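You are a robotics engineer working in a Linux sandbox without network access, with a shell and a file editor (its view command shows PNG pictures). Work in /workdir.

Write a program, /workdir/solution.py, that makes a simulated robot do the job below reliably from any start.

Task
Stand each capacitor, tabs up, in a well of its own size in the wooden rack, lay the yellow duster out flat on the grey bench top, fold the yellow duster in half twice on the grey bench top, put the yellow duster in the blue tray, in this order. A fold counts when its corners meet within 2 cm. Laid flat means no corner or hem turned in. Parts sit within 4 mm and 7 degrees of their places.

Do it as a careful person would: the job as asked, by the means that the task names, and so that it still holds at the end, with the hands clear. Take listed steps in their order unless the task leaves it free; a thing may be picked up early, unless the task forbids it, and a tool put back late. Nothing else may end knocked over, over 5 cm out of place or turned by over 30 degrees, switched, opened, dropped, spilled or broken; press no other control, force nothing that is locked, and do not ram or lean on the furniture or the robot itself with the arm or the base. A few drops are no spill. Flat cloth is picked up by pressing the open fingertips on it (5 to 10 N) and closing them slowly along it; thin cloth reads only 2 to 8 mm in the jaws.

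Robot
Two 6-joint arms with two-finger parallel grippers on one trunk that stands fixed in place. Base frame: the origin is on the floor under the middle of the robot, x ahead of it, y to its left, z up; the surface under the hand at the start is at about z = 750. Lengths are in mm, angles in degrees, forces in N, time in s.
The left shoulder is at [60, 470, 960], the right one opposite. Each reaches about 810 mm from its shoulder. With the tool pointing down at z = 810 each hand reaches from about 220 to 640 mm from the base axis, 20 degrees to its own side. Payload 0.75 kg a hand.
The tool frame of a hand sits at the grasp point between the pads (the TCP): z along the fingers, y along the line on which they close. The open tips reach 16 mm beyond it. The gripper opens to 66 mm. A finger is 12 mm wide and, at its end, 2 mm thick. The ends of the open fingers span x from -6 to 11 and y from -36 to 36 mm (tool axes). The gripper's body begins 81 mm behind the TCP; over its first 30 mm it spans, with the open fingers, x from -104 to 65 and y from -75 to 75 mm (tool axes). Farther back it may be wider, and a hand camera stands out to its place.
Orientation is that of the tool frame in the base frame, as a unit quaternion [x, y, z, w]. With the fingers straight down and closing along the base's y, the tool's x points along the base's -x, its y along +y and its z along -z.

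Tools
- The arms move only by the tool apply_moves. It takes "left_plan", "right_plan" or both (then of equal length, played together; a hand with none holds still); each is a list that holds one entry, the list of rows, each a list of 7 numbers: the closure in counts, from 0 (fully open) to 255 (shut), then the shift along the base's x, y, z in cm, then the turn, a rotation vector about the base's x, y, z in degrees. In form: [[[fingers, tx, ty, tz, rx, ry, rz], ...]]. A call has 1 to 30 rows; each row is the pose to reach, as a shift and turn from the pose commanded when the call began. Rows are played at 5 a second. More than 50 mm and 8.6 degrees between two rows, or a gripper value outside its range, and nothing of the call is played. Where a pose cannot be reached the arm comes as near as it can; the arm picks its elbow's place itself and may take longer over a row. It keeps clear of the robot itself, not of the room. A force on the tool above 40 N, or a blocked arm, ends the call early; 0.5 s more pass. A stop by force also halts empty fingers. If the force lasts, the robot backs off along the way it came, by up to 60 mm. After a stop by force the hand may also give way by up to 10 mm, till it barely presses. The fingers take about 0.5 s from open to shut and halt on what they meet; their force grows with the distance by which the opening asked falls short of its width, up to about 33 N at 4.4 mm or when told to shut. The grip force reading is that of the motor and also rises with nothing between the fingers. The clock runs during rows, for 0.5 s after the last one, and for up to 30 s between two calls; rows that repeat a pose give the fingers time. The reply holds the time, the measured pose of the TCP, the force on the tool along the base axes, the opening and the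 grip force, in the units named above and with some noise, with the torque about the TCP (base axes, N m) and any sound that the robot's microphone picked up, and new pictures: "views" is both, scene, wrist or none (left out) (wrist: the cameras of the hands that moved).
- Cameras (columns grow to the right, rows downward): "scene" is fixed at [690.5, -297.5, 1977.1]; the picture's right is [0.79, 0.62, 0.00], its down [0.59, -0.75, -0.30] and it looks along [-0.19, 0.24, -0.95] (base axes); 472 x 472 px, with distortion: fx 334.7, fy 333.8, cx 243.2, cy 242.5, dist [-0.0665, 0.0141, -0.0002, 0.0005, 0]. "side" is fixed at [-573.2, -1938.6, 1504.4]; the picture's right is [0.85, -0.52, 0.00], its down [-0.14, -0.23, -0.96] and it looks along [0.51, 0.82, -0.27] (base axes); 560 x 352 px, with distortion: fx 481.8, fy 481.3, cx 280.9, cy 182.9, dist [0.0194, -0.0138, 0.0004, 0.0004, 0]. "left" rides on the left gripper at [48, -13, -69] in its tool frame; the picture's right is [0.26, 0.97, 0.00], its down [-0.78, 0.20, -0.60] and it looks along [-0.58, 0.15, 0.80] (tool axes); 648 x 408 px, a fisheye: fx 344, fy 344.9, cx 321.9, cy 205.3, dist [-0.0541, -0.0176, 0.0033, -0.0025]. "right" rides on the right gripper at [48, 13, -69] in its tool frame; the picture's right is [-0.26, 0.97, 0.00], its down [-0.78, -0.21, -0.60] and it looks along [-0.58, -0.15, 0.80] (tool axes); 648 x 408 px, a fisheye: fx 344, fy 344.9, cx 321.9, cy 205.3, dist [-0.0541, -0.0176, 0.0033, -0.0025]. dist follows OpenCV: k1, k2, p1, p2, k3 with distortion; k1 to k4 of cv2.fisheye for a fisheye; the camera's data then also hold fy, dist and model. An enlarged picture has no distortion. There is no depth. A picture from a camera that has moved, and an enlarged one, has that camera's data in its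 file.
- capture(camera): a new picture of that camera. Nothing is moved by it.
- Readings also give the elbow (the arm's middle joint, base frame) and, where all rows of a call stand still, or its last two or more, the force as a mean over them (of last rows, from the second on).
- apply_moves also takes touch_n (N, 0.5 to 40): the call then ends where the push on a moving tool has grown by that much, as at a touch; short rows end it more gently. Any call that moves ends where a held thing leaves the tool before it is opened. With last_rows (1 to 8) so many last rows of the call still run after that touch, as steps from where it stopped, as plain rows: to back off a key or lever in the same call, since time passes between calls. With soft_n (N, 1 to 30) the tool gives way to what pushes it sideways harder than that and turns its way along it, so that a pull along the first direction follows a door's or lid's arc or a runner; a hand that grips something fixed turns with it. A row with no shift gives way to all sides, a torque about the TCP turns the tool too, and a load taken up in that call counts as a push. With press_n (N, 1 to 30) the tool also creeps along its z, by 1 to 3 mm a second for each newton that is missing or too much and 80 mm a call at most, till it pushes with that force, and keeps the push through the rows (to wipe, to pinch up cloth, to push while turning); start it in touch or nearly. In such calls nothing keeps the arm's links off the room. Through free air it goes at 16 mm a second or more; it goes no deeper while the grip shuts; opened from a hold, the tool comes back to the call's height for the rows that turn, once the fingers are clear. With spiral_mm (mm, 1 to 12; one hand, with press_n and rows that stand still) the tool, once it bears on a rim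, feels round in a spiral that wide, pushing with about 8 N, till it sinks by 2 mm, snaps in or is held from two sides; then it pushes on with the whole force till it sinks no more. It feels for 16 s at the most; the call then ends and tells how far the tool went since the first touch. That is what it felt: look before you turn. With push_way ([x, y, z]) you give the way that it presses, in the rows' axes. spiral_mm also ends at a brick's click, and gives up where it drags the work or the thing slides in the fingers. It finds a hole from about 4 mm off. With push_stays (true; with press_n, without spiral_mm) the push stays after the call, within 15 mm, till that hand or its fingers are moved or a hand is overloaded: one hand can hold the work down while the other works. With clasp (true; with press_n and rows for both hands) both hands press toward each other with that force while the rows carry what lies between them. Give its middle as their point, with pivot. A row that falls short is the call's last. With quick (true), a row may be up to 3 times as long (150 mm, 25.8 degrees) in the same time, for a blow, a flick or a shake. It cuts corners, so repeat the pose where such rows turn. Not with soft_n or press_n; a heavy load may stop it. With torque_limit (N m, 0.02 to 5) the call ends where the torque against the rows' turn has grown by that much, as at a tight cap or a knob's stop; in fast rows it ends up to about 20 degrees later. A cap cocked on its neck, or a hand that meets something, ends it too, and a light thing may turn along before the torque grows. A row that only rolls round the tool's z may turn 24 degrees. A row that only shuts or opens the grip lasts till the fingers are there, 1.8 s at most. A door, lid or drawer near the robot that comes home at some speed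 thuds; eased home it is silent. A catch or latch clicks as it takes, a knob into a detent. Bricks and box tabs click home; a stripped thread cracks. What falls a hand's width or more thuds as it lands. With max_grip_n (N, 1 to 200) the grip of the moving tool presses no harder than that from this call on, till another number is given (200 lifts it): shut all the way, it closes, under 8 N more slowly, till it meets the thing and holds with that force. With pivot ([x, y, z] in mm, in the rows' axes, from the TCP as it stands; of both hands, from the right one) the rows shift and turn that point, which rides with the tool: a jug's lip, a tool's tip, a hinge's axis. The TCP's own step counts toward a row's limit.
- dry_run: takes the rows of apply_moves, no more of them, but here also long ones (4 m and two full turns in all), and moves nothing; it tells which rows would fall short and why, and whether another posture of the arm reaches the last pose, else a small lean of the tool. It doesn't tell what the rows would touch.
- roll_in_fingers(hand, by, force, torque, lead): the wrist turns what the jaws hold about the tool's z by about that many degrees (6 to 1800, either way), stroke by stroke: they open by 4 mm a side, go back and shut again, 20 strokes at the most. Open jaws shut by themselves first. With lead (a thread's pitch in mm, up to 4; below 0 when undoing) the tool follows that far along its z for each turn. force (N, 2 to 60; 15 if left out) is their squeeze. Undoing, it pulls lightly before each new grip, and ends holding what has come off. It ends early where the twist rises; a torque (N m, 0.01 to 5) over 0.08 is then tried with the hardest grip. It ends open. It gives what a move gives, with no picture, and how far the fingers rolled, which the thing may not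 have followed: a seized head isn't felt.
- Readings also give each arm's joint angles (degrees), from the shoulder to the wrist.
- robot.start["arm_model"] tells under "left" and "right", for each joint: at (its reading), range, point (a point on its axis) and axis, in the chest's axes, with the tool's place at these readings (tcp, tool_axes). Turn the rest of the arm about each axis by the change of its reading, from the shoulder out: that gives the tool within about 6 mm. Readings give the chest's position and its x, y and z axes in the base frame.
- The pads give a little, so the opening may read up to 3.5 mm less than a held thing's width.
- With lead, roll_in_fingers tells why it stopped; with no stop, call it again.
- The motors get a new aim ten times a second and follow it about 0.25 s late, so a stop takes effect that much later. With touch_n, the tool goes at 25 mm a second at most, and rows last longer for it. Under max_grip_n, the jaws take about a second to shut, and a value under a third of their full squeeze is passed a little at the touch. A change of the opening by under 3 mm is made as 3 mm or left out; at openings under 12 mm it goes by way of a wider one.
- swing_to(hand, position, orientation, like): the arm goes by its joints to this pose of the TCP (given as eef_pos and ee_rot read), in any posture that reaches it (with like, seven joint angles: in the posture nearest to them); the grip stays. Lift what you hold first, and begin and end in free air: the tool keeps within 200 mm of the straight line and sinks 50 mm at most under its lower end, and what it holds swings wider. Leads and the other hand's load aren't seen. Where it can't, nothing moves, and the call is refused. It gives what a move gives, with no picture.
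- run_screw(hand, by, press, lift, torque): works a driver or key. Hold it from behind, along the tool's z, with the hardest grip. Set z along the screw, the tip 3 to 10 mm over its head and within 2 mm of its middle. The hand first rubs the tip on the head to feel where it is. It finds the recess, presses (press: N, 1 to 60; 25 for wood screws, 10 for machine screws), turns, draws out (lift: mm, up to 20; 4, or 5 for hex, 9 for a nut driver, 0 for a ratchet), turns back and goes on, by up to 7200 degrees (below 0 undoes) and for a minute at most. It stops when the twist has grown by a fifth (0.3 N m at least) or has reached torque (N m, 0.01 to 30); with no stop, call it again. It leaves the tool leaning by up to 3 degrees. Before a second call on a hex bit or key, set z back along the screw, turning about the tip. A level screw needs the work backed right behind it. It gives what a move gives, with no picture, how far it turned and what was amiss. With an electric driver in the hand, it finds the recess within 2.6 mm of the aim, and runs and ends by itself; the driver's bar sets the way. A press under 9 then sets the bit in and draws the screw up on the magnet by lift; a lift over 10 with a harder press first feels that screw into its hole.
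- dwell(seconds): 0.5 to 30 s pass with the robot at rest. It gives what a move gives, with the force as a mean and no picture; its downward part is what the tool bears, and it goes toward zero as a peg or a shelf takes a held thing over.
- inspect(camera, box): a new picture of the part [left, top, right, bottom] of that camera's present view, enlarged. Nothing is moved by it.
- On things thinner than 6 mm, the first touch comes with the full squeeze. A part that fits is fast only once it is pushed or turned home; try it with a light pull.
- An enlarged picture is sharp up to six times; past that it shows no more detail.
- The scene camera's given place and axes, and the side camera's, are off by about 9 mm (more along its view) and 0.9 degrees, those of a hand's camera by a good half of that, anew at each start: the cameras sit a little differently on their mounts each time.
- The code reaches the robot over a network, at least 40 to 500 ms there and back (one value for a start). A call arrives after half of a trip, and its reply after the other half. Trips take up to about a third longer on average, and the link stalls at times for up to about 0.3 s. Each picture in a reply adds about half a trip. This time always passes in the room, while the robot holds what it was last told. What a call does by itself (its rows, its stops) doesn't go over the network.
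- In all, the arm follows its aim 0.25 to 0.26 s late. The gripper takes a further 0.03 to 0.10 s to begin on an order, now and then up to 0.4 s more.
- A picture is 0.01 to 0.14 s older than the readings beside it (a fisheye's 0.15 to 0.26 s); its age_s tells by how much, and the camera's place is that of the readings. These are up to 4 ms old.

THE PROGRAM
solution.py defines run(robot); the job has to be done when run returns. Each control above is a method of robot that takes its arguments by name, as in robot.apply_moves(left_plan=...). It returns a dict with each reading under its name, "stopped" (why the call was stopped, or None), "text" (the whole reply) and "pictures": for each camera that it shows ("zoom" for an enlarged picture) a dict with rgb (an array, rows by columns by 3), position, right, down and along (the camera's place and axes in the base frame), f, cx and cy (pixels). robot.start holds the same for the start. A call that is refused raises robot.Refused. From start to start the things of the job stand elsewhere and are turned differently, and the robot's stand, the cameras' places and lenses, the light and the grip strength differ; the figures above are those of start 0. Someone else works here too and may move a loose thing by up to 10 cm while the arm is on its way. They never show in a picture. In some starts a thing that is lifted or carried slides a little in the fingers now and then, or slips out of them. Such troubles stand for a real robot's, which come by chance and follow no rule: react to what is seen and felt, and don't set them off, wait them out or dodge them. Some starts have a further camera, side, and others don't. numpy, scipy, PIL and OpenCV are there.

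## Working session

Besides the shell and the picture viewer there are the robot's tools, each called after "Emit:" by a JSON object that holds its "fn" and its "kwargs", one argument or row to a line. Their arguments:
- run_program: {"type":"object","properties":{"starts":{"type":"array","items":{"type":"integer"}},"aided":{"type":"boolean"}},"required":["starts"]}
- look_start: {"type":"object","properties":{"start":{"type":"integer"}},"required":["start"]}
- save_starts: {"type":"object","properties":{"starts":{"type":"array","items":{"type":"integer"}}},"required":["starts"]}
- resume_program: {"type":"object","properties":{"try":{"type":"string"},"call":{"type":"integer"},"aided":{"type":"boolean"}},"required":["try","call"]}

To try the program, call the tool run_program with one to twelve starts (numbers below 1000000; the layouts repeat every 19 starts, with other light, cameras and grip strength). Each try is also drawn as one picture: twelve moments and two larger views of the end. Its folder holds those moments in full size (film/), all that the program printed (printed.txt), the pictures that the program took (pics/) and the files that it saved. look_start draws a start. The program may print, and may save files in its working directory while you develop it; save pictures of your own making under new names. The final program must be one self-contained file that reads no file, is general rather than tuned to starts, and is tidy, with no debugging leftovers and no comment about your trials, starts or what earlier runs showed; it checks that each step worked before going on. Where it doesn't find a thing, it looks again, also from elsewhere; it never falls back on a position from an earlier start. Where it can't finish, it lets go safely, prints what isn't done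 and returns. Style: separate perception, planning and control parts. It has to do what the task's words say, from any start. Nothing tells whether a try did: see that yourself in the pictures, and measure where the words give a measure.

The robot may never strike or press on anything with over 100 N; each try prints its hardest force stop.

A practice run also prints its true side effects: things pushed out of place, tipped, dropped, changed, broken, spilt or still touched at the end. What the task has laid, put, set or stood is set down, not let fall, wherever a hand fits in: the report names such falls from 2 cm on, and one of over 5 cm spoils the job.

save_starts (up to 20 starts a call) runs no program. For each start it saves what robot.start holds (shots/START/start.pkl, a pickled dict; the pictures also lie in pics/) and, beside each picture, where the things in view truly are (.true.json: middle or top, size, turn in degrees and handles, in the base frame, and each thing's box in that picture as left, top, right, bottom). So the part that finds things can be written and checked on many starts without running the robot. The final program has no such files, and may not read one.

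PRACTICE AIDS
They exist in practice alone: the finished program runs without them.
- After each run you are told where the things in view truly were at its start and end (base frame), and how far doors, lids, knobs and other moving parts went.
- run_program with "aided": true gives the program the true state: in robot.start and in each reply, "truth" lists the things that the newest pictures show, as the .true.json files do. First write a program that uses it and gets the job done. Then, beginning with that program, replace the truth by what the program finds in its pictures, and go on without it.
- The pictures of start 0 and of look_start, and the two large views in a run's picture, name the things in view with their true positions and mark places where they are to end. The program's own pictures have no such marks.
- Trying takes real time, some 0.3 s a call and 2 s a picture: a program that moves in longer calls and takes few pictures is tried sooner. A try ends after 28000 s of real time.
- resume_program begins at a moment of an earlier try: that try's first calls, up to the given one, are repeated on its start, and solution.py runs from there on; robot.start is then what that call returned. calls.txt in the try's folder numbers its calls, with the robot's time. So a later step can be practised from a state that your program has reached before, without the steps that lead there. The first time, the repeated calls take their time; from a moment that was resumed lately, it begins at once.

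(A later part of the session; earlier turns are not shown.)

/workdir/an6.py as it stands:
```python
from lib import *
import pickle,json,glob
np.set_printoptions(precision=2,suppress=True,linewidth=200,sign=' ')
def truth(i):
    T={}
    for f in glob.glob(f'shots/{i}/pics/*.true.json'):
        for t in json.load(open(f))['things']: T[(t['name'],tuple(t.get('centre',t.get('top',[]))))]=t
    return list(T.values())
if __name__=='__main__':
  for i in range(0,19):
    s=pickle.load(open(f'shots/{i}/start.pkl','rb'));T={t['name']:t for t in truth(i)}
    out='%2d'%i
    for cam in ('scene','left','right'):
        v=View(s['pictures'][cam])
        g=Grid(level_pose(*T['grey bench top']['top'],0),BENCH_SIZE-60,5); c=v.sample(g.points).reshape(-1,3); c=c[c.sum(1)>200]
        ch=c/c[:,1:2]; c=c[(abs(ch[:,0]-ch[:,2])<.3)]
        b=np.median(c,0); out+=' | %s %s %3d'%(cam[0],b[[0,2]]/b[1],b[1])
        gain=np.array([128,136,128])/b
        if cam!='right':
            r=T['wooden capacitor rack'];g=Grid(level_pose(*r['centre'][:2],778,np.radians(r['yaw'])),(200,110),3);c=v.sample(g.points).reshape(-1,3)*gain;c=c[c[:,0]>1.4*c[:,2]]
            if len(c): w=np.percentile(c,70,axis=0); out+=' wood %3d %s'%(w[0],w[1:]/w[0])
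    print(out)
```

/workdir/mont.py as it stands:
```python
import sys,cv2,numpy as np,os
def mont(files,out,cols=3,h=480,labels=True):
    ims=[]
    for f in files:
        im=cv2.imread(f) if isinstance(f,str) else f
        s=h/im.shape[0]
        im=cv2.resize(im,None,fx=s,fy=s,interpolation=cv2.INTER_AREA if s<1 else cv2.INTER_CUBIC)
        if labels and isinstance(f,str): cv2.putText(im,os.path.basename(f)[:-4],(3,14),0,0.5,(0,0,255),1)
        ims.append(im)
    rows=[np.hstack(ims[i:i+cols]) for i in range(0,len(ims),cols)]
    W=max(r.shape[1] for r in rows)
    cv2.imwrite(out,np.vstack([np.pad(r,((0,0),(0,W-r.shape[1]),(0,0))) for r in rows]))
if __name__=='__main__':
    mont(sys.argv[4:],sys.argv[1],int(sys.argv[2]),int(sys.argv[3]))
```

```bash
cd /workdir; cat src/h_control.py; cat dev_n1.py; cat dev_m0.py
```

```text
# ======================================================================================================
# Control
# ======================================================================================================

ROW_TIME, MOST_ROWS = 0.2, 30
ROW_SHIFT, ROW_TURN = 48.0, np.radians(8.3)
STIFFNESS = np.array([43.0, 265.0, 227.0, 10.0, 37.0, 10.4])  # of the joints, in N m per radian


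class Friction:
    """Learns how far from its aim each joint comes to rest: it sags under its load and drags against its motion."""

    def __init__(self):
        # For each joint, in degrees: offset, sag per N m, drag, drag per N m.
        self.terms = np.array([[0, 0, 0.12, 0], [0, 0.11, 0.2, 0.075], [0, 0.05, 0.15, 0.06]] + [[0, 0, 0.25, 0]] * 3)
        self.spread = np.tile(np.diag(np.array([0.15, 0.04, 0.1, 0.02]) ** 2), (6, 1, 1))

    @staticmethod
    def _factors(torques, ways):
        return np.stack([np.ones(6), torques, -ways, -ways * np.abs(torques)], 1)

    def lag(self, torques, ways):
        return np.radians(np.sum(self._factors(torques, ways) * self.terms, 1))

    def learn(self, torques, ways, lag, travel):
        """Takes in the lag of those joints that came to rest after moving."""
        misses = np.degrees(lag - self.lag(torques, ways))
        for i, factors in enumerate(self._factors(torques, ways)):
            if abs(ways[i]) > 0.9 and abs(misses[i]) < 1.5:
                self.spread[i] += np.diag([1.0, 0, 0.3, 0]) * (0.02 + 0.002 * min(np.degrees(travel), 30)) ** 2
                gain = self.spread[i] @ factors / (factors @ self.spread[i] @ factors + 0.06 ** 2)
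                self.terms[i] += gain * misses[i]
                self.terms[i, 2:] = np.maximum(self.terms[i, 2:], 0.0)
                self.spread[i] -= np.outer(gain, factors @ self.spread[i])

    def expect_new_load(self):
        self.spread[:, 0, 0] += np.array([0, 0.3, 0.2, 0.1, 0.2, 0]) ** 2


class Arm:
    """What is known of one arm: its readings, the pose that it was last told, and its grip."""

    def __init__(self, side, start):
        self.side = side
        self.model, self.friction = ArmModel(side, start), Friction()
        self.frame = View(start['pictures'][side])
        self.bench_colour = bench_colour(self.frame)
        self.command, self.guessed = None, False
        self.closure = 0.0
        self.read(start)

    def read(self, reply):
        joints = np.radians(np.array(reply[self.side + '_joint angles'])[Chain.JOINTS])
        pose, jacobian, _ = self.model.chain.forward(joints)
        miss, shifts = reply[self.side + '_eef_pos'] - pose[:3, 3], jacobian[:3]
        self.joints = joints + shifts.T @ np.linalg.solve(shifts @ shifts.T + 150 ** 2 * np.eye(3), miss)
        self.opening = reply[self.side + '_gripper_width']
        self.grip_force = reply[self.side + '_gripper_force']

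    @property
    def pose(self):
        return self.model.tool(self.joints)

    @property
    def position(self):
        return self.pose[:3, 3]

    @property
    def tip(self):
        return carry(self.pose, TIP)

    @property
    def sign(self):
        """The way along y to this arm's own side."""
        return 1 if self.side == 'left' else -1

    def joints_along(self, poses):
        track, joints = [], self.joints
        least = min(np.radians(1), self.model.chain.margin(joints) - np.radians(0.5))
        for pose in poses:
            joints = self.model.joints_for(pose, joints)
            if joints is None or self.model.chain.margin(joints) < least:
                raise Trouble(f'the {self.side} arm does not reach {np.round(pose[:3, 3])}')
            track.append(joints)
        return np.array(track)

    def aims_along(self, track):
        """Joint aims that make up for sag and drag, and the way in which each joint moves last."""
        aims, ways, former = [], np.zeros(6), self.joints
        for joints in track:
            step = joints - former
            ways = np.where(np.abs(step) > np.radians(0.015), np.sign(step), ways)
            former = np.where(np.abs(step) > np.radians(0.015), joints, former)
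            aims.append(joints - self.friction.lag(self.model.chain.weight_torques(joints), ways))
        return aims, ways

    def resting_aim(self, joints):
        """The aim under which the joints stay where they are without creeping."""
        return joints - self.friction.lag(self.model.chain.weight_torques(joints), np.zeros(6))

    def pressing_aim(self, joints, force):
        """The aim under which the fingertips, held up at these joints, press down with this force."""
        pose, jacobian, _ = self.model.chain.forward(joints)
        torques = -force * (jacobian[:3].T + np.cross(jacobian[3:].T, pose[:3, :3] @ TIP)) @ UP / 1000
        lag = self.friction.lag(self.model.chain.weight_torques(joints), np.clip(torques / 0.3, -1, 1))
        return joints + torques / STIFFNESS - lag

    def row(self, command, closure):
        swing = turn_vector(command[:3, :3] @ self.command[:3, :3].T)
        return [float(value) for value in np.r_[closure, (command[:3, 3] - self.command[:3, 3]) / 10, np.degrees(swing)]]


def closure_for(opening):
    return float(np.clip(255 * (1 - opening / FULL_OPENING), 0, 255))


def separation(first, second):
    """Distance and angle between two poses."""
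    return np.linalg.norm(first[:3, 3] - second[:3, 3]), np.linalg.norm(turn_vector(first[:3, :3] @ second[:3, :3].T))


def timed_rows(routes, speed, spin):
    """The poses, row by row, along routes of equally many poses, played together with a gentle start and end."""
    legs = np.array([[separation(a, b) for a, b in zip(route, route[1:])] for route in routes]).max(0)
    ends = np.r_[0, np.cumsum(np.maximum(legs[:, 0] / speed, np.degrees(legs[:, 1]) / spin) + 1e-6)]
    count = int(np.ceil(ends[-1] / ROW_TIME + (0.9 if ends[-1] > 0.05 else 0)))
    paces = np.minimum(1.0, np.minimum(np.arange(1, count + 1), np.arange(count, 0, -1)) / 2)
    marks = np.interp(np.cumsum(paces) / paces.sum() * ends[-1], ends, np.arange(len(ends)))
    spots = [(min(int(mark), len(legs) - 1), mark - min(int(mark), len(legs) - 1)) for mark in marks]
    return [[blend(route[leg], route[leg + 1], share) for leg, share in spots] for route in routes]


def within_row_limits(starts, commands):
    """The rows of commands for several arms, with more put in wherever a step would be too long."""
    rows, former = [], starts
    for row in zip(*commands):
        steps = np.array([separation(a, b) for a, b in zip(former, row)]) / (ROW_SHIFT, ROW_TURN)
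        parts = int(steps.max()) + 1
        rows += [[blend(a, b, (i + 1) / parts) for a, b in zip(former, row)] for i in range(parts)]
        former = row
    return rows


class Rig:
    """The robot's two arms and its cameras. Poses are true ones, as far as the arms' models know."""

    def __init__(self, robot):
        self.robot = robot
        self.left, self.right = self.arms = tuple(Arm(side, robot.start) for side in ('left', 'right'))
        scene = View(robot.start['pictures']['scene'])
        self.scene_pose, self.scene_given, self.scene_colour = scene.pose, scene.pose, bench_colour(scene)
        self.scene_frame = scene

    def other(self, arm):
        return self.right if arm is self.left else self.left

    def _call(self, control, **arguments):
        try:
            reply = getattr(self.robot, control)(**arguments)
        except self.robot.Refused as refusal:
            raise Trouble(f'{control} was refused: {refusal}') from refusal
        if 'left_joint angles' in reply:
            for arm in self.arms:
                arm.read(reply)
        return reply

    def _swing(self, arm, joints):
        command = arm.model.chain.pose(arm.resting_aim(joints))
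        reply = self._call('swing_to', hand=arm.side, position=command[:3, 3].tolist(),
                           orientation=Rotation.from_matrix(command[:3, :3]).as_quat().tolist(),
                           like=np.insert(np.degrees(joints), 2, 0.0).tolist())
        arm.command, arm.guessed = None if reply['stopped'] else command, False

    def know_command(self, arm):
        """Rows count from the pose last told, which a stop or a press changes; a swing on the spot sets it anew."""
        for _ in range(3):
            if arm.command is None or arm.guessed:
                try:
                    self._swing(arm, arm.joints)
                except Trouble:                   # too near to the other hand: a guess has to do till they are apart
                    if arm.command is None:
                        arm.command, arm.guessed = arm.model.chain.pose(arm.resting_aim(arm.joints)), True
                    return
        if arm.command is None:
            raise Trouble(f'the {arm.side} arm is held up')

    def _play(self, arms, rows, closures=None, **options):
        """Plays rows of commands; gives the last reply."""
        calls = -(-len(rows) // MOST_ROWS)
        for part in np.array_split(np.arange(len(rows)), calls):
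            plans = {arm.side + '_plan': [[arm.row(rows[k][i], arm.closure if closures is None else closures[k][i])
                                           for k in part]] for i, arm in enumerate(arms)}
            reply = self._call('apply_moves', **plans, **options)
            for i, arm in enumerate(arms):
                arm.command = None if reply['stopped'] else rows[part[-1]][i]
            if reply['stopped']:
                break
        return reply

    def move(self, routes, speed=160.0, spin=36.0, free=True):
        """Takes each arm through its list of poses; with `free` nothing is to hold the hands back."""
        arms = list(routes)
        for arm in arms:
            self.know_command(arm)
        timed = timed_rows([[arm.pose] + list(routes[arm]) for arm in arms], speed, spin)
        tracks = [arm.joints_along(poses) for arm, poses in zip(arms, timed)]
        plans = [arm.aims_along(track) for arm, track in zip(arms, tracks)]
        commands = [[arm.model.chain.pose(aim) for aim in aims + [aims[-1], arm.resting_aim(track[-1])]]
                    for arm, track, (aims, _) in zip(arms, tracks, plans)]
        before = [arm.joints for arm in arms]
        reply = self._play(arms, within_row_limits([arm.command for arm in arms], commands))
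        if reply['stopped']:
            raise (Slip if 'left the tool' in reply['stopped'] else Trouble)(reply['stopped'])
        for arm, track, (aims, ways), was in zip(arms, tracks, plans, before):
            if np.abs(arm.joints - track[-1]).max() > np.radians(1.4 if free else 4.0):
                arm.command = None                # the robot has changed the order, to keep clear of itself
            elif free:
                moved = np.abs(arm.joints - was) > np.radians(0.08)
                arm.friction.learn(arm.model.chain.weight_torques(arm.joints), ways * moved,
                                   arm.joints - aims[-1], np.abs(track[-1] - was).max())

    def go(self, arm, *poses, **manner):
        self.move({arm: poses}, **manner)

    def settle(self, arm, pose, tolerance=0.5, tries=4):
        """Corrects the hand's pose till it is within `tolerance` mm."""
        for _ in range(tries):
            distance, angle = separation(arm.pose, pose)
            if distance + 60 * angle < tolerance:
                return
            self.go(arm, pose, speed=60)

    def press(self, routes, forces, openings=None):
        """Takes the fingertips through these poses, one to a row, pressing down with this force, or with a force each.

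        `openings` holds the grips' opening for each row, or an opening each.
        """
        arms = list(routes)
        for arm in arms:
            self.know_command(arm)
        commands = [[arm.model.chain.pose(arm.pressing_aim(joints, force)) for joints in arm.joints_along(routes[arm])]
                    for arm, force in zip(arms, np.broadcast_to(forces, len(arms)))]
        rows = within_row_limits([arm.command for arm in arms], commands)
        closures = [[arm.closure for arm in arms]] * len(rows)
        if openings is not None:
            closures[-len(openings):] = [[closure_for(each) for each in np.broadcast_to(row, len(arms))] for row in openings]
        for arm, closure in zip(arms, closures[-1]):
            arm.closure = closure
        return self._play(arms, rows, closures)

    def grip(self, openings, rows=1, **options):
        """Sets the openings of the hands, which stand still, over so many rows."""
        arms = list(openings)
        for arm in arms:
            self.know_command(arm)
        closures = np.linspace([arm.closure for arm in arms], [closure_for(openings[arm]) for arm in arms], rows + 1)[1:]
        for arm, closure in zip(arms, closures[-1]):
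            arm.closure = closure
        self._play(arms, [[arm.command for arm in arms]] * rows, closures, **options)

    def look(self, arm, points=None):
        """A picture from a hand's camera, enlarged round `points` if they are given."""
        if points is None:
            view = View(self._call('capture', camera=arm.side)['pictures'][arm.side])
            arm.bench_colour = bench_colour(view, arm.bench_colour)
            arm.joints = arm.model.joints_behind(view, arm.joints)
            pose = arm.pose @ arm.model.seat
        else:
            box = arm.frame.placed(arm.pose @ arm.model.seat).box_round(points)
            view = View(self._call('inspect', camera=arm.side, box=box)['pictures']['zoom'])
            arm.bench_colour = bench_colour(view, arm.bench_colour)
            pose = arm.pose @ arm.model.seat @ inverse(arm.model.chain.pose(arm.joints) @ arm.model.mount) @ view.pose
        view.rgb *= GREY / arm.bench_colour
        return view.placed(pose)

    def overview(self, points=None):
        """A picture from the scene camera, enlarged round `points` if they are given."""
        if points is None:
            view = View(self._call('capture', camera='scene')['pictures']['scene'])
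        else:
            box = self.scene_frame.placed(self.scene_pose).box_round(points)
            view = View(self._call('inspect', camera='scene', box=box)['pictures']['zoom'])
        self.scene_colour = bench_colour(view, self.scene_colour)
        view.rgb *= GREY / self.scene_colour
        return view.placed(self.scene_pose @ inverse(self.scene_given) @ view.pose)
def _cc(r,a):
    rig,room,cap,hold=a[:4]
    return f'{cap.kind.name} slide {pose_change(inverse(hold.taken)@hold.pose)[[0,2,4]]} {r} rack {room.rack[:2,3]} {np.degrees(yaw_of(room.rack)):.1f} op {rig.left.opening}'
F2={'carry_capacitor':_cc,'sight_standing':lambda r,a:f'{a[2].kind.name} {a[2].foot} -> {r}',
 'list_capacitors':lambda r,a:[(c.kind.name,*I(c.foot[:2]),c.well) for c in r],
 'photograph_rack':lambda r,a:(len(r[0]),len(r[1])),'calibrate':lambda r,a:(r[1][:2,3],r[2].astype(int)),
 'next_transfer':lambda r,a:r and (r[0].kind.name,)+tuple(map(float,r[1:])),'next_shift':lambda r,a:r and r[0].kind.name,
 'stand_in_well':lambda r,a:'','stuck_capacitors':lambda r,a:[c.kind.name for c in r],'scout':lambda r,a:'','shift_capacitor':lambda r,a:''}
def safe(f):
    def g(*a):
        try: return f(*a)
        except Exception as e: return f'(fmt {e!r})'
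    return g
FMT.update(F2); trace(*F2)
for n in FMT: FMT[n]=safe(FMT[n])
PH=['']
def zoom(a,tag=''):
    v=rig.look(a,carry(a.pose,TIP)+30*box_corners(np.array([2.,2]))+5*UP+(-8,0,0)); save_view(v,f'z{SPY.before+len(SPY.log):04d}_{tag}.png')
def phase(n):
    f=globals()[n]
    def g(*a,**k):
        PH[0]=n
        try: return f(*a,**k)
        finally: PH[0]=''
    globals()[n]=g
for n in ('fold_away','fold_rightward','draw_into_tray'): phase(n)
F3={'pinch_apex':lambda r,a:(r and r.side,'keeper',a[2] and a[2].side),'flatten_ridge':lambda r,a:'','overhang':lambda r,a:round(r),'raise_ridge':lambda r,a:'','grip_ridge':lambda r,a:hands(),'release':lambda r,a:'','draw_into_tray':lambda r,a:''}
for n in F3: FMT[n]=safe(F3[n])
trace(*F3)
_nw=Footprint.near_width
def near_width(s):
    r=_nw(s); print('    near_width %.1f'%r); return r
Footprint.near_width=near_width
_grip=Rig.grip
def grip(s,o,*a,**k):
    if PH[0]=='fold_rightward' and R in o and o[R]==0: zoom(R,'low'); print('      low',hands())
    _grip(s,o,*a,**k)
    if PH[0]=='fold_rightward' and 0 in o.values(): hs('shut')
Rig.grip=grip
after('gather',lambda n,r,a:PH[0] and print('      gathered',hands()))
after('grip_ridge',lambda n,r,a:zoom(R,n))
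after('press_on',lambda n,r,a:PH[0]=='draw_into_tray' and (print('      pressed',hands()),zoom(R,n)))
after('pinch_up',lambda n,r,a:PH[0]=='draw_into_tray' and (zoom(R,n),hs(n)))
after('far_edge_touches',lambda n,r,a:(hs('hang'),print('      end',[tstr(t) for t in r])))
after('open_pleats',lambda n,r,a:hs('laid'))
after('fold_rightward',lambda n,r,a:hs('QUARTERED'))
after('carry_duster',lambda n,r,a:PH[0] and (a[2] if len(a)>2 else 0)>50 and hs(PH[0]))
_rel=release
def release(rig,*arms):
    if PH[0]: print('      releasing',hands())
    _rel(rig,*arms)
for n in ('raise_edge',): after(n,lambda n,r,a:snap(n))
NT[:]=0,99
TCAP=1200
_call=Rig._call
def capped(s,*a,**k):
    global TCAP
    if SPY.t>TCAP: TCAP=1e9; raise Stop('time')
    return _call(s,*a,**k)
Rig._call=capped
NL=[0]
_print2=print
def print(*a,**k):
    _print2(*a,**k)
    if str(a[0]).startswith('Laying'):
        NL[0]+=1
        if NL[0]>=9: raise Stop()
def run(robot):
    global SPY,rig,room,L,R,E
    SPY=Spy(robot); rig=Rig(SPY); L,R=rig.arms
    try:
        room,views=survey(rig); E={'room':room}; gauge(); print('bench',room.bench[:2,3],'wall',room.wall)
        save_state(rig,'surveyed',views=views,**E)
        rack_capacitors(rig,room,views); save('racked')
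        fold_and_stow(rig,room); print('DONE')
    except (Trouble,Stop) as e: print('GAVE UP',e)
    hs('END'); save('end')
def begin(robot,path):
    global SPY,rig,room,L,R,E
    rig,E=load_state(robot,'/workdir/runs/'+path+'.pkl'); SPY=rig.robot; room=E['room']; L,R=rig.arms
    for a in rig.arms: a.guessed=getattr(a,'guessed',False)
    return rig
def gauge():
    if 'T' not in E:
        rig.overview(); rk=SPY.truth['wooden capacitor rack']; tr=SPY.truth['blue tray']
        a=np.array(rk['centre'][:2])-tr['centre'][:2]; b=room.rack[:2,3]-room.tray[:2,3]
        dy=bearing(b)-bearing(a); E['T']=level_pose(*room.rack[:2,3],0,dy)@inverse(level_pose(*rk['centre'][:2],0,0)); print('gauge',pose_change(E['T']))
    return E['T']
def tc(new=False):
    if new: SPY.capture(camera='scene')
    return carry(E['T'],np.array(SPY.truth['yellow duster']['own_corners']))
def I(x): return np.round(np.asarray(x,float)).astype(int).tolist()
def hands(): return f"L{I(L.tip)} {L.opening} R{I(R.tip)} {R.opening}"
def save(name): save_state(rig,name,**E)
def snap(tag):
    near,mid=lane(room); rig.overview(at_height(np.array([near+190,mid])+circle(290,8)[0][:,:2],750.)); print('   *',tag,'call',SPY.before+len(SPY.log),I(tc()),hands())
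def tstr(t): return None if t is None else f"{t.arm.side} {I(t.point[:2])} yaw {t.yaw:.0f} lean {t.lean:.0f}"
FMT.update(look_at_duster=lambda r,a:f"area {r.area/1e3:.1f} frame {I(r.frame()[1])} "+' '.join(f"{I(c.point[:2])}/{c.likeness:.2f}/{c.blunt:.0f}" for c in r.corners())+f" truth {I(tc())} spread {spread(tc())}",
  first_touch=lambda r,a:tstr(r),apex_touch=lambda r,a:tstr(r),far_corner_touches=lambda r,a:r and [tstr(t) for t in r],
  lowest_grip=lambda r,a:r and (I(r[0]),I(r[1]),I(r[2])),lowest_tip=lambda r,a:f"{I(r)} truth {I(tc()[tc()[:,2].argmin()])}",
  first_fold_touches=lambda r,a:[tstr(t) for t in r],second_fold_touches=lambda r,a:[tstr(t) for t in r],crease_touch=lambda r,a:tstr(r),aim_inside_edge=lambda r,a:(tstr(a[2]),tstr(r)),lies_flat=lambda r,a:r,lies_halved=lambda r,a:r,lies_quartered=lambda r,a:r,
  aim=lambda r,a:(r,[tstr(t) for t in a[1]]),follow_furniture=lambda r,a:(I(a[1].tray[:2,3]),I(a[1].rack[:2,3])))
for n in 'pinch_up hang_up take_lowest_corner hold_level raise_edge lay_away put_down open_pleats drag'.split(): FMT[n]=lambda r,a:hands()
_drift=Footprint.drift
def drift(s,*a):
    k=cv2.minMaxLoc; got=[]
    def m(c): got.append(k(c)[0]); return k(c)
    cv2.minMaxLoc=m
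    try: r=_drift(s,*a)
    finally: cv2.minMaxLoc=k
    print('    drift',r,'cost %.3f'%got[0]); return r
Footprint.drift=drift
trace(*[n for n in FMT if n in globals()])

def spread(c): return round(max(np.linalg.norm(a-b) for a in c for b in c))
def hs(tag,ref=None):
    c=tc(True); t=np.zeros(3) if ref is None else ref.tip; d=c-t
    print('   #',tag,'x',I(d[:,0]),'y',I(d[:,1]),'z',I(d[:,2]),'spread',spread(c),L.opening,R.opening,'top',SPY.truth['yellow duster'].get('top',''))

def after(n,fn):
    f=globals()[n]
    def g(*a,**k):
        r=f(*a,**k); fn(n,r,a); return r
    globals()[n]=g
NSAVE=[0]
def keep(n,r,a): NSAVE[0]+=1; save(f'{NSAVE[0]:02d}_{n}')
for n in ('lay_out_flat','fold_away','fold_rightward','take_by_short_edge'): after(n,keep)

class Stop(BaseException): pass
_print=print; NT=[0,2]
def print(*a,**k):
    _print(*a,**k)
    if str(a[0]).startswith(('Taking','Laying')):
        NT[0]+=1
        if NT[0]>=NT[1]: raise Stop()
```

```bash
cd /workdir; ls shots | tr '\n' ' '; echo; cat off.py; cat an41.py; cat dev_common.py; ls shots/0 shots/0/pics
```

```text
0 1 10 11 12 13 14 15 16 17 18 2 3 4 5 6 7 8 9 
from lib import *
exec(open('/workdir/dev_common.py').read())
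from an6 import truth
from mont import mont
def bgr(v): return np.clip(getattr(v,'rgb',v),0,255).astype(np.uint8)[...,::-1].copy()
def dots(im,v,pts,c=(0,0,255),s=1):
    for p in v.project(pts).reshape(-1,2): cv2.circle(im,(int(round((p[0]+.5)*s*8-4)),int(round((p[1]+.5)*s*8-4))),6,c,-1,cv2.LINE_AA,3)
import json,glob,sys
def pic(f):
    d=json.load(open(f[:-4]+'.json')); d['rgb']=cv2.imread(f)[...,::-1]; return d
class Run:
    def __init__(s,run,state='racked',frm=None):
        s.dir='runs/'+run; s.rig,s.E=load_state(None,f'runs/{frm or run}/{state}.pkl'); s.room=s.E['room']
        s.files=sorted(glob.glob(s.dir+'/pics/*.png'),key=lambda f:int(f.split('/')[-1].split('_')[0]))
        s.calls=[l.split() for l in open(s.dir+'/calls.txt')]
        pc=[int(c[0]) for c in s.calls if c[-1] in('capture','inspect')]
        fs=[f for f in s.files if int(f.split('/')[-1].split('_')[0])>0]
        s.bycall=dict(zip(pc[-len(fs):],fs))
    def view(s,f,opening=66):
        if isinstance(f,int): f=s.bycall[f]
        v=View(pic(f)); nm=f.split('_')[-1][:-4]; rig=s.rig
        if nm=='side': return v
        if np.linalg.norm(v.position-rig.scene_given[:3,3])<5:
            v.rgb*=GREY/bench_colour(v,rig.scene_colour); v=v.placed(rig.scene_pose@inverse(rig.scene_given)@v.pose); v.hidden=np.zeros(v.rgb.shape[:2],bool); v.side='scene'; return v
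        arm=getattr(rig,nm); v.rgb*=GREY/bench_colour(v,arm.bench_colour)
        q=arm.model.chain.direct(v.pose@inverse(arm.model.mount)); tool=arm.model.tool(q); v=v.placed(tool@arm.model.seat); v.tool=tool; v.hidden=hidden_by_fingers(v,tool,opening); v.side=nm
        return v
    def views(s,last,n): return [s.view(c) for c in sorted(c for c in s.bycall if c<=last)[-n:]]

def draw_fp(fp,cs=None,h=420):
    im=bgr(fp.rgb); im[~fp.seen]=(90,0,90)
    for o in fp.outlines: cv2.polylines(im,[fp.grid.cell(o).round().astype(np.int32)],True,(255,0,0),1)
    for c in (fp.corners() if cs is None else cs):
        p=tuple(fp.grid.cell(c.point).round().astype(int).tolist())
        for s in c.sides: cv2.line(im,p,tuple(fp.grid.cell(c.point+30*s).round().astype(int).tolist()),(0,255,0) if c.true else (0,0,255),2)
    im=np.ascontiguousarray(im.transpose(1,0,2)[::-1,::-1]); k=h/im.shape[0]; H,W=im.shape[:2]; im=cv2.resize(im,None,fx=k,fy=k,interpolation=cv2.INTER_AREA)
    for c in (fp.corners() if cs is None else cs):
        x,y=fp.grid.cell(c.point); cv2.putText(im,'%.2f'%c.likeness,(int((W-y)*k)-15,int((H-x)*k)-5),0,.45,(255,255,255),1,cv2.LINE_AA)
    return im
def tile(ims,cols,out='v/a.png'):
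    h=max(i.shape[0] for i in ims); w=max(i.shape[1] for i in ims); ims=[cv2.copyMakeBorder(i,0,h-i.shape[0]+2,0,w-i.shape[1]+2,0) for i in ims]
    while len(ims)%cols: ims.append(ims[0]*0)
    cv2.imwrite(out,np.vstack([np.hstack(ims[i:i+cols]) for i in range(0,len(ims),cols)]))
def scene_view(f,rig):
    v=View(pic(f)); v.rgb*=GREY/bench_colour(v,rig.scene_colour); return v.placed(rig.scene_pose@inverse(rig.scene_given)@v.pose)
# dry run of the cloth plans with a fake robot that follows perfectly
from off import *
import lib
rig,E=load_state(None,'runs/012_start13/racked.pkl'); L,R=rig.arms
rooms=load('rooms.pkl')
for s_,r_ in (rooms.items() if isinstance(rooms,dict) else enumerate(rooms)): r_.bench=make_pose((r_.bench[0,3]-2,114,750))
class Fake(Rig):
    def know_command(s,a): pass
    def move(s,routes,speed=160,spin=36,free=True):
        arms=list(routes); timed=timed_rows([[a.pose]+list(routes[a]) for a in arms],speed,spin)
        tr=[a.joints_along(p) for a,p in zip(arms,timed)]
        s.t+=len(timed[0])*.2+.9
        for k in range(len(timed[0])):
            for a,t in zip(arms,tr): a.joints=t[k]
            for a in arms:
                c=s.room.clearance(a.pose,a.opening if a.closure<250 else 5)
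                if c<s.worst[0]: s.worst=(round(c),s.tag,a.side,a.tip.round())
                pit=np.degrees(a.joints[4])
                if pit<s.pitch[0]: s.pitch=(round(pit),s.tag,a.side)
            g=hands_gap(L.pose,R.pose)
            if g<s.gap[0]: s.gap=(round(g),s.tag)
            if s.show and k%s.show==0: print('    ',s.tag,*[(a.tip.round(),a.pose[:3,2].round(2)) for a in s.arms],round(g))
    def press(s,routes,f,openings=None):
        for a in routes:
            a.joints=a.joints_along(routes[a])[-1]
            if openings is not None: o=np.max(openings[-1]); a.closure=closure_for(o); a.opening=max(2,o)
        s.t+=2; return {'stopped':None}
    def grip(s,o,rows=1):
        for a in o: a.closure=closure_for(o[a]); a.opening=max(3,o[a])
rig.__class__=Fake; rig.show=0
def tag(t): rig.tag=t
def fake_view(rig,a):
    class V: position=(a.pose@a.model.seat)[:3,3]
    return V,None
lib.hand_view=fake_view
def rect(x,y,size,yaw=0):
    fp=Footprint.__new__(Footprint); fp.grid=Grid(make_pose((x,y,751.5)),(480,420),1.0)
    fp.cloth=within(carry(inverse(level_pose(x,y,0,np.radians(yaw))),fp.grid.points),np.array(size,float)); fp.drift=lambda *a:np.zeros(3); return fp
def start(room):
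    rig.room=room; rig.worst=(99,); rig.gap=(999,); rig.pitch=(99,); rig.t=0
    for a in rig.arms: a.joints=a.model.joints_for(resting_pose(a.side)); a.closure=0; a.opening=66
def ts(t): return (t.arm.side[0],t.point[:2].round(),round(t.yaw),round(t.lean))
def dry(room,holder,keep=True,apex='near',PICK=1):
    start(room); near,mid=lane(room); dx=room.bench[0,3]-600
    tag('first'); t=any_touch(room,[holder],np.array([389+dx,125 if holder is L else 0,751.5]),40.)
    hover(rig,[t]); pinch_up(rig,[t],7); tag('hang'); hang_up(rig,room,holder,70.); tag('low')
    class Sil:
        def __init__(s,v,h,top): s.origin=v.position; s.left=np.cross(UP,unit(at_height(top-s.origin,0))); s.p=top+(20,10,-462)
        def tips(s,n): return unit(s.p-s.origin)[None]
        def section(s,p): return np.array([-1,1])*(20+PICK*s.left[1]*30)
    lib.Silhouette=Sil
    take_lowest_corner(rig,room,holder,HANGING_YAWS); print('   yaw',round(degrees_of(rig.other(holder).pose[:3,2])),end=' '); tag('diag')
    class FP:
        follows=lambda *a:0; drift=lambda *a:np.zeros(3)
        def corners(s):
            k=holder if apex=='near' else rig.other(holder); p=at_height(k.tip+(195,-k.sign*125,0),751.5); a=unit(at_height(k.tip-p,0))
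            return [Corner(p,np.array([a,square_to(a,np.array([0,-k.sign,0.]))]),1,0)]
    lib.look_at_duster=lambda *a:FP()
    lay_from_diagonal(rig,room,holder,holder if keep else None)
    tag('apex'); TT=[]; lib.apex_touch=lambda *a:(TT.append(apex_touch(*a)),TT[-1])[1]
    p=pinch_apex(rig,room,holder if keep else None); t=TT[-1]
    if p is None: raise Trouble('no apex')
    if not keep: release(rig,rig.other(p)); stand_back(rig,rig.other(p))
    if keep:
        lib.look_afresh=lambda *a:(stand_back(rig),rect(near+200,mid,DUSTER_SIZE))[1]
        tag('raise'); raise_edge(rig,room); tag('lay'); lay_away(rig,room); tag('back'); stand_back(rig)
    else: tag('down'); put_down(rig,room)
    return ts(t),rig.worst,rig.gap,rig.pitch,round(rig.t)
def folds(room,yaw=0):
    start(room); near,mid=lane(room); out=[]
    def see(fp): lib.look_afresh=lambda *a:(stand_back(rig),fp)[1]; return fp
    lib.lies_flat=lambda fp:True; rig.look=lambda a:None; lib.edge_near=lambda v,p,w:p-3*w
    fp=see(rect(near+208,mid,DUSTER_SIZE,yaw)); out+=map(ts,first_fold_touches(room,rig.arms,fp))
    tag('f1'); fold_away(rig,room); out.append(rig.worst); rig.worst=(99,)
    fp=see(rect(FIRST_HANG_X+124,mid,(198,298),yaw)); out+=map(ts,second_fold_touches(room,rig.arms,fp))
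    fps=[fp,rect(FIRST_HANG_X+124,mid,(198,285),yaw),rect(FIRST_HANG_X+120,mid,(198,272),yaw)]
    lib.look_afresh=lambda *a:(stand_back(rig),fps.pop(0))[1]
    tag('f2'); rig.thick=4; fold_rightward(rig,room); out.append(rig.worst); rig.worst=(99,)
    tag('str'); drag(rig,stretching_touches(room,rig.arms,rect(FIRST_HANG_X+120,mid,(198,272),yaw))); out.append(rig.worst); rig.worst=(99,)
    fps=[rect(FIRST_HANG_X+124,mid+10,(200,150),yaw),rect(*room.tray[:2,3]+(0,90),(200,150),yaw),rect(*room.tray[:2,3],(200,150),yaw)]
    lib.look_afresh=lambda *a:(stand_back(rig),fps.pop(0))[1]
    tag('tray'); rig.room=room.with_open_tray(); draw_into_tray(rig,room)
    return out,rig.worst,rig.gap,rig.pitch,round(rig.t)
if __name__=='__main__':
  if 'f' in sys.argv:
    for s in (range(19) if "all" in sys.argv else (1,10,14)):
        try: print(s,*folds(rooms[s]))
        except Trouble as e: print(s,'TROUBLE',rig.tag,e)
  else:
   for s,args in [(s,(L,)) for s in (13,1,11,15)]+[(s,a) for s in (1,11) for a in ((R,),(L,False,'far',-1),(L,False),(R,True,'near',-1))]:
    try: print(s,args[0].side,args[1:],*dry(rooms[s],*args))
    except Trouble as e: print(s,args[0].side,args[1:],'TROUBLE',rig.tag,e)
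import pickle, time, os
np.set_printoptions(precision=2,suppress=True,linewidth=200,sign=' ')
class Spy:
    """Wraps the robot: keeps the newest truth and a log of calls."""
    def __init__(s,robot): s.r=robot; s.start=robot.start; s.Refused=robot.Refused; s.truth={}; s.before=0; s.log=[]; s.last=robot.start; s.t=0; s.note(robot.start)
    def note(s,r):
        for t in r.get('truth') or []:
            if 'capacitor' in t['name'] and 'rack' not in t['name']: continue
            s.truth[t['name']]=t
        if r.get('truth'): s.all=r['truth']
        s.t=r.get('t',s.t)
    def __getattr__(s,name):
        f=getattr(s.r,name)
        def g(**kw):
            t=time.time(); r=f(**kw); s.note(r); s.last=r
            s.log.append((name,{k:v for k,v in kw.items()},{k:v for k,v in r.items() if k not in('pictures',)},time.time()-t))
            return r
        return g
def save_state(rig,name,**extra):
    r=rig.robot; rig.robot=None
    pickle.dump((rig.__dict__,extra),open(name,'wb')) ; rig.robot=r
def P(p,yaw=0,lean=0,roll=0): return make_pose(p,tool_axes(yaw,lean,roll))
def save_view(v,name): cv2.imwrite(name,np.clip(v.rgb,0,255).astype(np.uint8)[...,::-1])
class _U(pickle.Unpickler):
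    def find_class(s,m,n): return globals()[n] if n in globals() and not m.startswith(('numpy','builtins','copyreg','scipy')) else super().find_class(m,n)
class _P(pickle.Pickler):
    def reducer_override(s,o):
        if isinstance(o,type) and globals().get(o.__name__) is o and o.__module__==__name__: return (eval,('__import__("builtins").KLASS["%s"]'%o.__name__,))
        return NotImplemented
import builtins; builtins.KLASS=globals()
def dump(o,name): _P(open(name,'wb')).dump(o)
def load(name): return pickle.load(open(name,'rb'))
def save_state(rig,name,**extra):
    spy=rig.robot; d=dict(rig.__dict__); d.pop('robot')
    n=getattr(spy,'before',0)+len(spy.log); dump((d,extra,n),name+'.pkl'); print('STATE',name,'call',n,'t',spy.t,'real',round(sum(l[3] for l in spy.log)))
def load_state(robot,name):
    d,extra,n=load(name); rig=Rig.__new__(Rig); rig.__dict__.update(d)
    if robot is not None: rig.robot=Spy(robot); rig.robot.before=n
    return rig,extra
_LOG=[None]
def print(*a,**k):
    if __name__ in('__main__','off') and not os.path.exists('solution.py') or os.getcwd()=='/workdir': return builtins.print(*a,**k)
    if _LOG[0] is None: _LOG[0]=open('log.txt','w')
    builtins.print(*a,**k,file=_LOG[0],flush=True)
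FMT={}
def trace(*names):
    for n in names:
        def mk(f,n):
            def g(*a,**k):
                try: r=f(*a,**k)
                except Trouble as e:
                    print(' ',n,'TROUBLE',e,'call',SPY.before+len(SPY.log),'t',SPY.t); raise
                print(' ',n,'call',SPY.before+len(SPY.log),'t',SPY.t,FMT.get(n,lambda r,a:'')(r,a)); return r
            return g
        globals()[n]=mk(globals()[n],n)
shots/0:
pics
start.pkl

shots/0/pics:
000_left.json
000_left.png
000_left.true.json
000_right.json
000_right.png
000_right.true.json
000_scene.json
000_scene.png
000_scene.true.json
000_side.json
000_side.png
000_side.true.json
```

```bash
cd /workdir; cat src/c_perception.py | sed -n 1,310p
```

```text
# ======================================================================================================
# Perception: colours, edges, and the fixed things
# ======================================================================================================

GREY = 128.0                                  # pictures are balanced to show the bench at this level
FINGER_LEVEL = 90.0
FINGER_CORNER = np.array([7.0, 33.3, 16.0])   # of an open finger, in the tool frame


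def bench_colour(view, former=None):
    """The colour in which this picture shows the bench top, or `former` if it shows too little of it."""
    colours = view.sample(Grid(level_pose(560, 115, BENCH_Z, 0), (600, 960), 6).points).reshape(-1, 3)
    colours = colours[colours.min(1) > 50] if former is None else view.rgb[::4, ::4].reshape(-1, 3)
    guess = np.array([0.99, 1.0, 0.92]) if former is None else former / former[1]
    colours = colours[(colours[:, 1] > 70) & (colours[:, 1] < 225)]
    for tolerance in ((0.13, 0.06, 0.035) if former is None else (0.035,)):
        alike = colours[np.abs(colours / colours[:, 1:2] - guess).max(1) < tolerance]
        if len(alike) < 300:
            return guess * GREY if former is None else former
        colour = np.median(alike, 0)
        guess = colour / colour[1]
    return colour if former is None else former / former[1] * colour[1]


def ramp(value, low, high):
    return np.clip((value - low) / (high - low), 0, 1)


def shares(rgb):
    """Green and blue as shares of red."""
    return rgb[..., 1] / (rgb[..., 0] + 1), rgb[..., 2] / (rgb[..., 0] + 1)


def bright_wood(rgb):
    green, blue = shares(rgb)
    return ramp(rgb[..., 0], 95, 135) * ramp(-np.abs(blue - 0.53), -0.2, -0.12) * ramp(-np.abs(green - 0.77), -0.14, -0.08)


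def bench_grey(rgb):
    level = rgb.mean(-1)
    return ramp(-np.ptp(rgb, axis=-1) / (level + 1), -0.075, -0.04) * ramp(level, 65, 90) * ramp(-level, -190, -165)


def blueness(rgb):
    return (rgb[..., 2] - rgb[..., 0]) / (rgb[..., 2] + rgb[..., 0] + 20)


def cloth_colour(rgb):
    return ramp(-blueness(rgb), 0.12, 0.4)


def smooth(image, sigma):
    return cv2.GaussianBlur(np.asarray(image, np.float32), (0, 0), sigma)


def softened(misses, scale):
    """Misses whose squares grow only slowly past `scale`, so that stray ones count little."""
    return np.sign(misses) * scale * np.sqrt(np.log1p((misses / scale) ** 2))


def values_at(image, pixels, outside=np.nan):
    where = [pixels[..., 1], pixels[..., 0]]
    if image.ndim == 2:
        return ndimage.map_coordinates(np.asarray(image, np.float32), where, order=1, cval=outside)
    return np.stack([values_at(image[..., i], pixels, outside) for i in range(image.shape[2])], -1)


@dataclass
class Edges:
    """Where a picture shows the edges of a model."""
    pixels: np.ndarray
    normals: np.ndarray
    found: np.ndarray
    before: np.ndarray
    after: np.ndarray

    def misses(self, view, points):
        return np.sum((view.project(points[self.found]) - self.pixels[self.found]) * self.normals[self.found], 1)


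def snap_to_edges(view, points, tangents, outwards, reach, step_of, least):
    """Searches `reach` mm across each model edge for the greatest `step_of(inner colour, outer colour)`."""
    pixels = view.project(points)
    along = unit(view.project(points + 0.3 * tangents) - pixels)
    normals = np.stack([along[:, 1], -along[:, 0]], 1)
    normals *= np.sign(np.sum(normals * (view.project(points + 0.3 * outwards) - pixels), 1))[:, None]
    span = max(2.0, reach * view.focal[0] / np.median(np.linalg.norm(points - view.position, axis=1)))
    offsets = np.arange(-span - 1, span + 1.01, 0.25)
    profiles = values_at(smooth(view.rgb, 0.6), pixels[:, None] + offsets[:, None] * normals[:, None])
    inside = ~np.isnan(profiles).any((1, 2))
    profiles = np.nan_to_num(profiles)
    steps = step_of(profiles[:, :-8], profiles[:, 8:])
    best, rows = steps.argmax(1), np.arange(len(points))
    found = inside & (best > 0) & (best < steps.shape[1] - 1) & (steps[rows, best] > least)
    best = np.clip(best, 1, steps.shape[1] - 2)
    low, top, high = (steps[rows, best + i] for i in (-1, 0, 1))
    offset = offsets[best + 4] + 0.25 * np.clip(0.5 * (low - high) / (low - 2 * top + high - 1e-9), -1, 1)
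    return Edges(pixels + offset[:, None] * normals, normals, found, profiles[rows, best], profiles[rows, best + 8])


def circle(radius, count):
    """Points, tangents and outward directions."""
    outwards = heading(np.arange(count) * 2 * np.pi / count)
    return radius * outwards, np.cross(UP, outwards), outwards


def outline(corners, spacing, trim):
    """Points, tangents and outward directions along the sides of an anticlockwise polygon."""
    points, tangents = [], []
    for first, second in zip(corners, np.roll(corners, -1, 0)):
        lengths = np.arange(trim, np.linalg.norm(second - first) - trim, spacing)
        points.append(first + lengths[:, None] * unit(second - first))
        tangents.append(np.tile(unit(second - first), (len(lengths), 1)))
    tangents = np.vstack(tangents)
    return np.vstack(points), tangents, np.cross(tangents, UP)


def best_match(view, evidence, template, guess, span, yaws):
    """The level pose near `guess` at which `template`, a Grid with weights, gathers the most evidence."""
    grid, weights = template
    best = (-np.inf, None)
    for yaw in yaws:
        area = Grid(guess @ level_pose(0, 0, 0, yaw), 2 * grid.half * grid.step + 2 * span, grid.step)
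        scores = cv2.matchTemplate(view.sample(area.points, evidence), weights.astype(np.float32), cv2.TM_CCORR)
        _, score, _, cell = cv2.minMaxLoc(scores)
        if score > best[0]:
            best = (score, make_pose(area.point(np.array(cell) + grid.half), area.pose[:3, :3]))
    return best[0] / np.abs(weights).sum(), best[1]


def within(points, size, grow=0.0):
    return np.all(np.abs(points[..., :2]) < np.asarray(size[:2]) / 2 + grow, -1)


def rack_template(step):
    grid = Grid(np.eye(4), RACK_SIZE + 30, step)
    weights = np.where(within(grid.local, RACK_SIZE), 1.0, -1.0)
    for kind, centre in WELLS:
        weights[flat_distance(grid.local, centre) < kind.radius] = -2.0
    return grid, weights


def rack_edges():
    """Points, tangents and directions toward the wood, and what each lies on: a well, a label, the top or the foot."""
    parts = [(*circle(kind.radius + WELL_PLAY, 40), centre, 'well') for kind, centre in WELLS]
    parts += [(*outline(box_corners(LABEL_SIZE), 2.4, 1.7), (kind.well_x, LABEL_Y, 0), 'label') for kind in KINDS]
    points, tangents, outwards = outline(box_corners(RACK_SIZE), 5, 9)
    parts += [(points, tangents, -outwards, -drop * UP, name) for drop, name in ((0, 'top'), (RACK_SIZE[2] - 1, 'foot'))]
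    return (np.vstack([part[0] + part[3] for part in parts]), np.vstack([part[1] for part in parts]),
            np.vstack([part[2] for part in parts]), np.concatenate([[part[4]] * len(part[0]) for part in parts]))


def wood_evidence(view, hidden):
    evidence = 2 * bright_wood(smooth(view.rgb, 0.7)) - 1
    return evidence if hidden is None else evidence * ~hidden


def search_rack(view, guess, span, turns, hidden=None):
    """A rough pose of the rack's top within `span` mm and `turns` degrees of `guess`."""
    evidence = wood_evidence(view, hidden)
    _, rough = best_match(view, evidence, rack_template(4), guess, span, np.radians(np.arange(-turns, turns + 1, 4)))
    return best_match(view, evidence, rack_template(2), rough, 8, np.radians(np.arange(-3, 4)))[1]


def aim_at_rack(view, rack, hidden=None):
    """Where a rack of known pose seems to be to a camera that may be turned by some degrees."""
    sight = rack[:3, 3] - view.position
    distance, across = np.linalg.norm(sight), unit(np.cross(rack[:3, 1], sight))
    screen = make_pose(rack[:3, 3], np.array([across, np.cross(unit(sight), across), unit(sight)]).T)
    grid, (plan, weights) = Grid(np.eye(4), (270, 270), 1.5), rack_template(1)
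    rays = carry(screen, grid.local) - view.position
    top = view.position + rays * ((rack[2, 3] - view.position[2]) / np.minimum(rays[..., 2:], -1))
    cells = plan.cell(carry(inverse(rack), top)).astype(np.float32)
    template = cv2.remap(weights.astype(np.float32), cells[..., 0], cells[..., 1], cv2.INTER_LINEAR)
    yaws = np.radians(np.arange(-8, 9, 2))
    _, found = best_match(view, wood_evidence(view, hidden), (grid, template), screen, 0.14 * distance + 15, yaws)
    swing = turn(np.cross(unit(sight), unit(found[:3, 3] - view.position))) @ found[:3, :3] @ screen[:3, :3].T
    return make_pose(view.position + swing @ sight, swing @ rack[:3, :3])


@dataclass
class Sighting:
    """The rack's pose as one picture shows it, the weight of each of its free parts, and how many edge points agree."""
    pose: np.ndarray
    information: np.ndarray
    support: int
    share: float

    @property
    def sure(self):
        return self.support >= 40 and self.share > 0.6 and np.linalg.eigvalsh(self.information)[0] > 0.2


def fit_rack(view, guess, level, hidden=None):
    """The pose of the rack's top from its edges, or None; with `level` it only shifts and turns on the bench."""
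    points, tangents, woodward, parts = rack_edges()
    free = [0, 1, 5] if level else list(range(6))
    pose = guess

    def moved(change):
        full = np.zeros(6)
        full[free] = change[:-1]
        return pose @ small_pose(full)

    def toward_wood(before, after):
        return np.where((parts == 'well')[:, None], (after - before)[..., 0], ((after - before) @ (1.0, 0.0, -1.0)))

    for reach in (8, 5, 3.5, 2.2, 1.4):
        world, inwards = carry(pose, points), woodward @ pose[:3, :3].T
        facing = np.sum(inwards * (world - view.position), 1) > 0
        shown = view.shows(world, 6) & np.select([parts == 'top', parts == 'foot'], [~facing, facing & level], True)
        if hidden is not None:
            shown &= values_at(hidden, view.project(world), 1) < 0.1
        edges = snap_to_edges(view, world, tangents @ pose[:3, :3].T, inwards, reach, toward_wood, 15)
        edges.found &= shown & (shares(edges.after)[1] < 0.78) & ((shares(edges.before)[1] < 0.8) | (parts != 'well'))
        if edges.found.sum() < 30:
            return None
        trust = np.where(parts == 'foot', 0.4, 1.0)[edges.found]
        fit = least_squares(lambda x: np.r_[trust * (edges.misses(view, carry(moved(x), points)) + x[-1]), 3 * x[-1], 0.01 * x],
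                            np.zeros(len(free) + 1), loss='cauchy', f_scale=max(0.3, reach / 6))
        pose = moved(fit.x)
    support = int(np.sum(np.abs(fit.fun[:edges.found.sum()]) < 0.7))
    return Sighting(pose, np.linalg.inv(np.linalg.inv(fit.jac.T @ fit.jac)[:-1, :-1]), support, support / shown.sum())


def find_bench(view):
    """The pose of the bench top's middle."""
    points, _, outwards = outline(box_corners(BENCH_SIZE), 10, 10)
    colours, grey = smooth(view.rgb, 0.7), bench_grey(smooth(view.rgb, 0.7))
    shifts = at_height(np.array(list(itertools.product(np.arange(420, 700, 3.0), np.arange(0, 230, 3.0)))), BENCH_Z)
    inner, outer = (shifts[:, None] + points + side * outwards for side in (-5, 5))
    contrast = ramp(np.linalg.norm(view.sample(inner, colours) - view.sample(outer, colours), axis=-1), 4, 45)
    scores = (contrast * view.sample(inner, grey) * view.shows(outer)).sum(1)
    near_best = flat_distance(shifts, shifts[scores.argmax()]) < 10
    return make_pose(np.average(shifts, 0, near_best * ramp(scores / scores.max(), 0.9, 1.0)))


def find_tray(view, guess, span, turns):
    """The pose of the middle of the tray's rim, or None."""
    grid = Grid(np.eye(4), TRAY_SIZE + 40, 4)
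    weights = np.where(within(grid.local, TRAY_SIZE), 1.0, -1.0)
    evidence = (2 * ramp(blueness(view.rgb), 0.12, 0.25) - 1) * (1 - cloth_colour(view.rgb))
    score, pose = best_match(view, evidence, (grid, weights), guess, span, np.radians(np.arange(-turns, turns + 1, 4)))
    if score < 0.15:
        return None
    points, tangents, outwards = outline(box_corners(TRAY_SIZE), 6, 25)
    for reach in (12, 6, 3):
        world, axes = carry(pose, points), pose[:3, :3].T
        edges = snap_to_edges(view, world, tangents @ axes, outwards @ axes, reach,
                              lambda inner, outer: blueness(inner) - blueness(outer), 0.08)
        if edges.found.sum() < 30:
            return None
        # A wall that faces the camera hides the rim's outer edge, and ends at its own foot.
        facing = np.sum(outwards @ axes * (view.position - world), 1) > 0
        seen = points - np.outer(facing, TRAY_SIZE[2] * UP)
        fit = least_squares(lambda x: np.r_[edges.misses(view, carry(pose @ level_pose(x[0], x[1], 0, x[2] / 100),
                                                                      seen + x[3] * outwards)), 0.5 * x[3], 0.01 * x],
                            np.zeros(4), loss='cauchy', f_scale=0.7)
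        pose = pose @ level_pose(fit.x[0], fit.x[1], 0, fit.x[2] / 100)
    return pose


def find_card(view, bench):
    """The pose of the middle of the instruction card's front foot, or None."""
    level = view.rgb.mean(-1)
    paper = ramp(level, 145, 180) * ramp(-np.ptp(view.rgb, axis=-1) / (level + 1), -0.25, -0.17)
    grey = bench_grey(smooth(view.rgb, 0.7))
    across, up = np.array([0, CARD_SIZE[1] / 2, 0]), np.array([CARD_RIDGE, 0, CARD_SIZE[2]])
    u, w = np.linspace(-0.97, 0.97, 28)[:, None], np.linspace(0.03, 0.5, 8)[:, None]
    inner = np.vstack([u * across + 0.015 * up, 0.975 * across + w * up, -0.975 * across + w * up])
    outer = np.vstack([u * across - (10, 0, 0), 1.05 * across + w * up, -1.05 * across + w * up])

    def seen(poses, points, image):
        x, y, yaw = poses.T[:, :, None]
        return view.sample(np.stack([x + np.cos(yaw) * points[:, 0] - np.sin(yaw) * points[:, 1],
                                     y + np.sin(yaw) * points[:, 0] + np.cos(yaw) * points[:, 1],
                                     BENCH_Z + points[:, 2] + 0 * x], -1), image)

    best = np.r_[bench[:2, 3] + (100, 150), 0.0]
    for spans, steps in (((200, 300, 0.6), (5, 20, 0.04)), ((10, 40, 0.04), (2, 3, 0.01))):
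        tries = best + np.array(list(itertools.product(*(np.arange(-a, a + b / 2, b) for a, b in zip(spans, steps)))))
        scores = np.concatenate([(seen(part, inner, paper) * seen(part, outer, grey)).mean(1)
                                 for part in np.array_split(tries, 8)])
        best = tries[scores.argmax()]
    return level_pose(best[0], best[1], BENCH_Z, best[2]) if scores.max() > 0.25 else None


def find_fingertips(views):
    """The pixels of the open fingers' two foremost corners; `views` are in the tool frame, before changing backgrounds."""
    view = views[0]
    brightest = np.max([smooth(each.rgb.max(-1), 0.6) for each in views], 0)
    fine = cv2.resize(brightest, None, fx=4, fy=4, interpolation=cv2.INTER_LINEAR)
    dark = cv2.morphologyEx((fine < FINGER_LEVEL).astype(np.uint8), cv2.MORPH_OPEN, np.ones((3, 3)))
    _, parts = cv2.connectedComponents(dark)
    tips = []
    for side in (-1, 1):
        corner = FINGER_CORNER * (1, side, 1)
        root = np.round(4 * view.project(corner + (0, 12 * side, -22))).astype(int)
        near = parts[max(root[1] - 100, 0):root[1] + 100, max(root[0] - 100, 0):root[0] + 100]
        if not near.any():
            return None
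        pixels = (np.argwhere(parts == np.bincount(near[near > 0]).argmax())[:, ::-1] - 1.5) / 4
        pixels = pixels[np.linalg.norm(pixels - view.project(corner), axis=1) < 70]
        if len(pixels) == 0:
            return None
        forward = unit(view.project(corner + (1, -0.8 * side, 1)) - view.project(corner))
        tips.append(pixels[np.argsort(pixels @ forward)[-8:]].mean(0))
    return np.array(tips)
```

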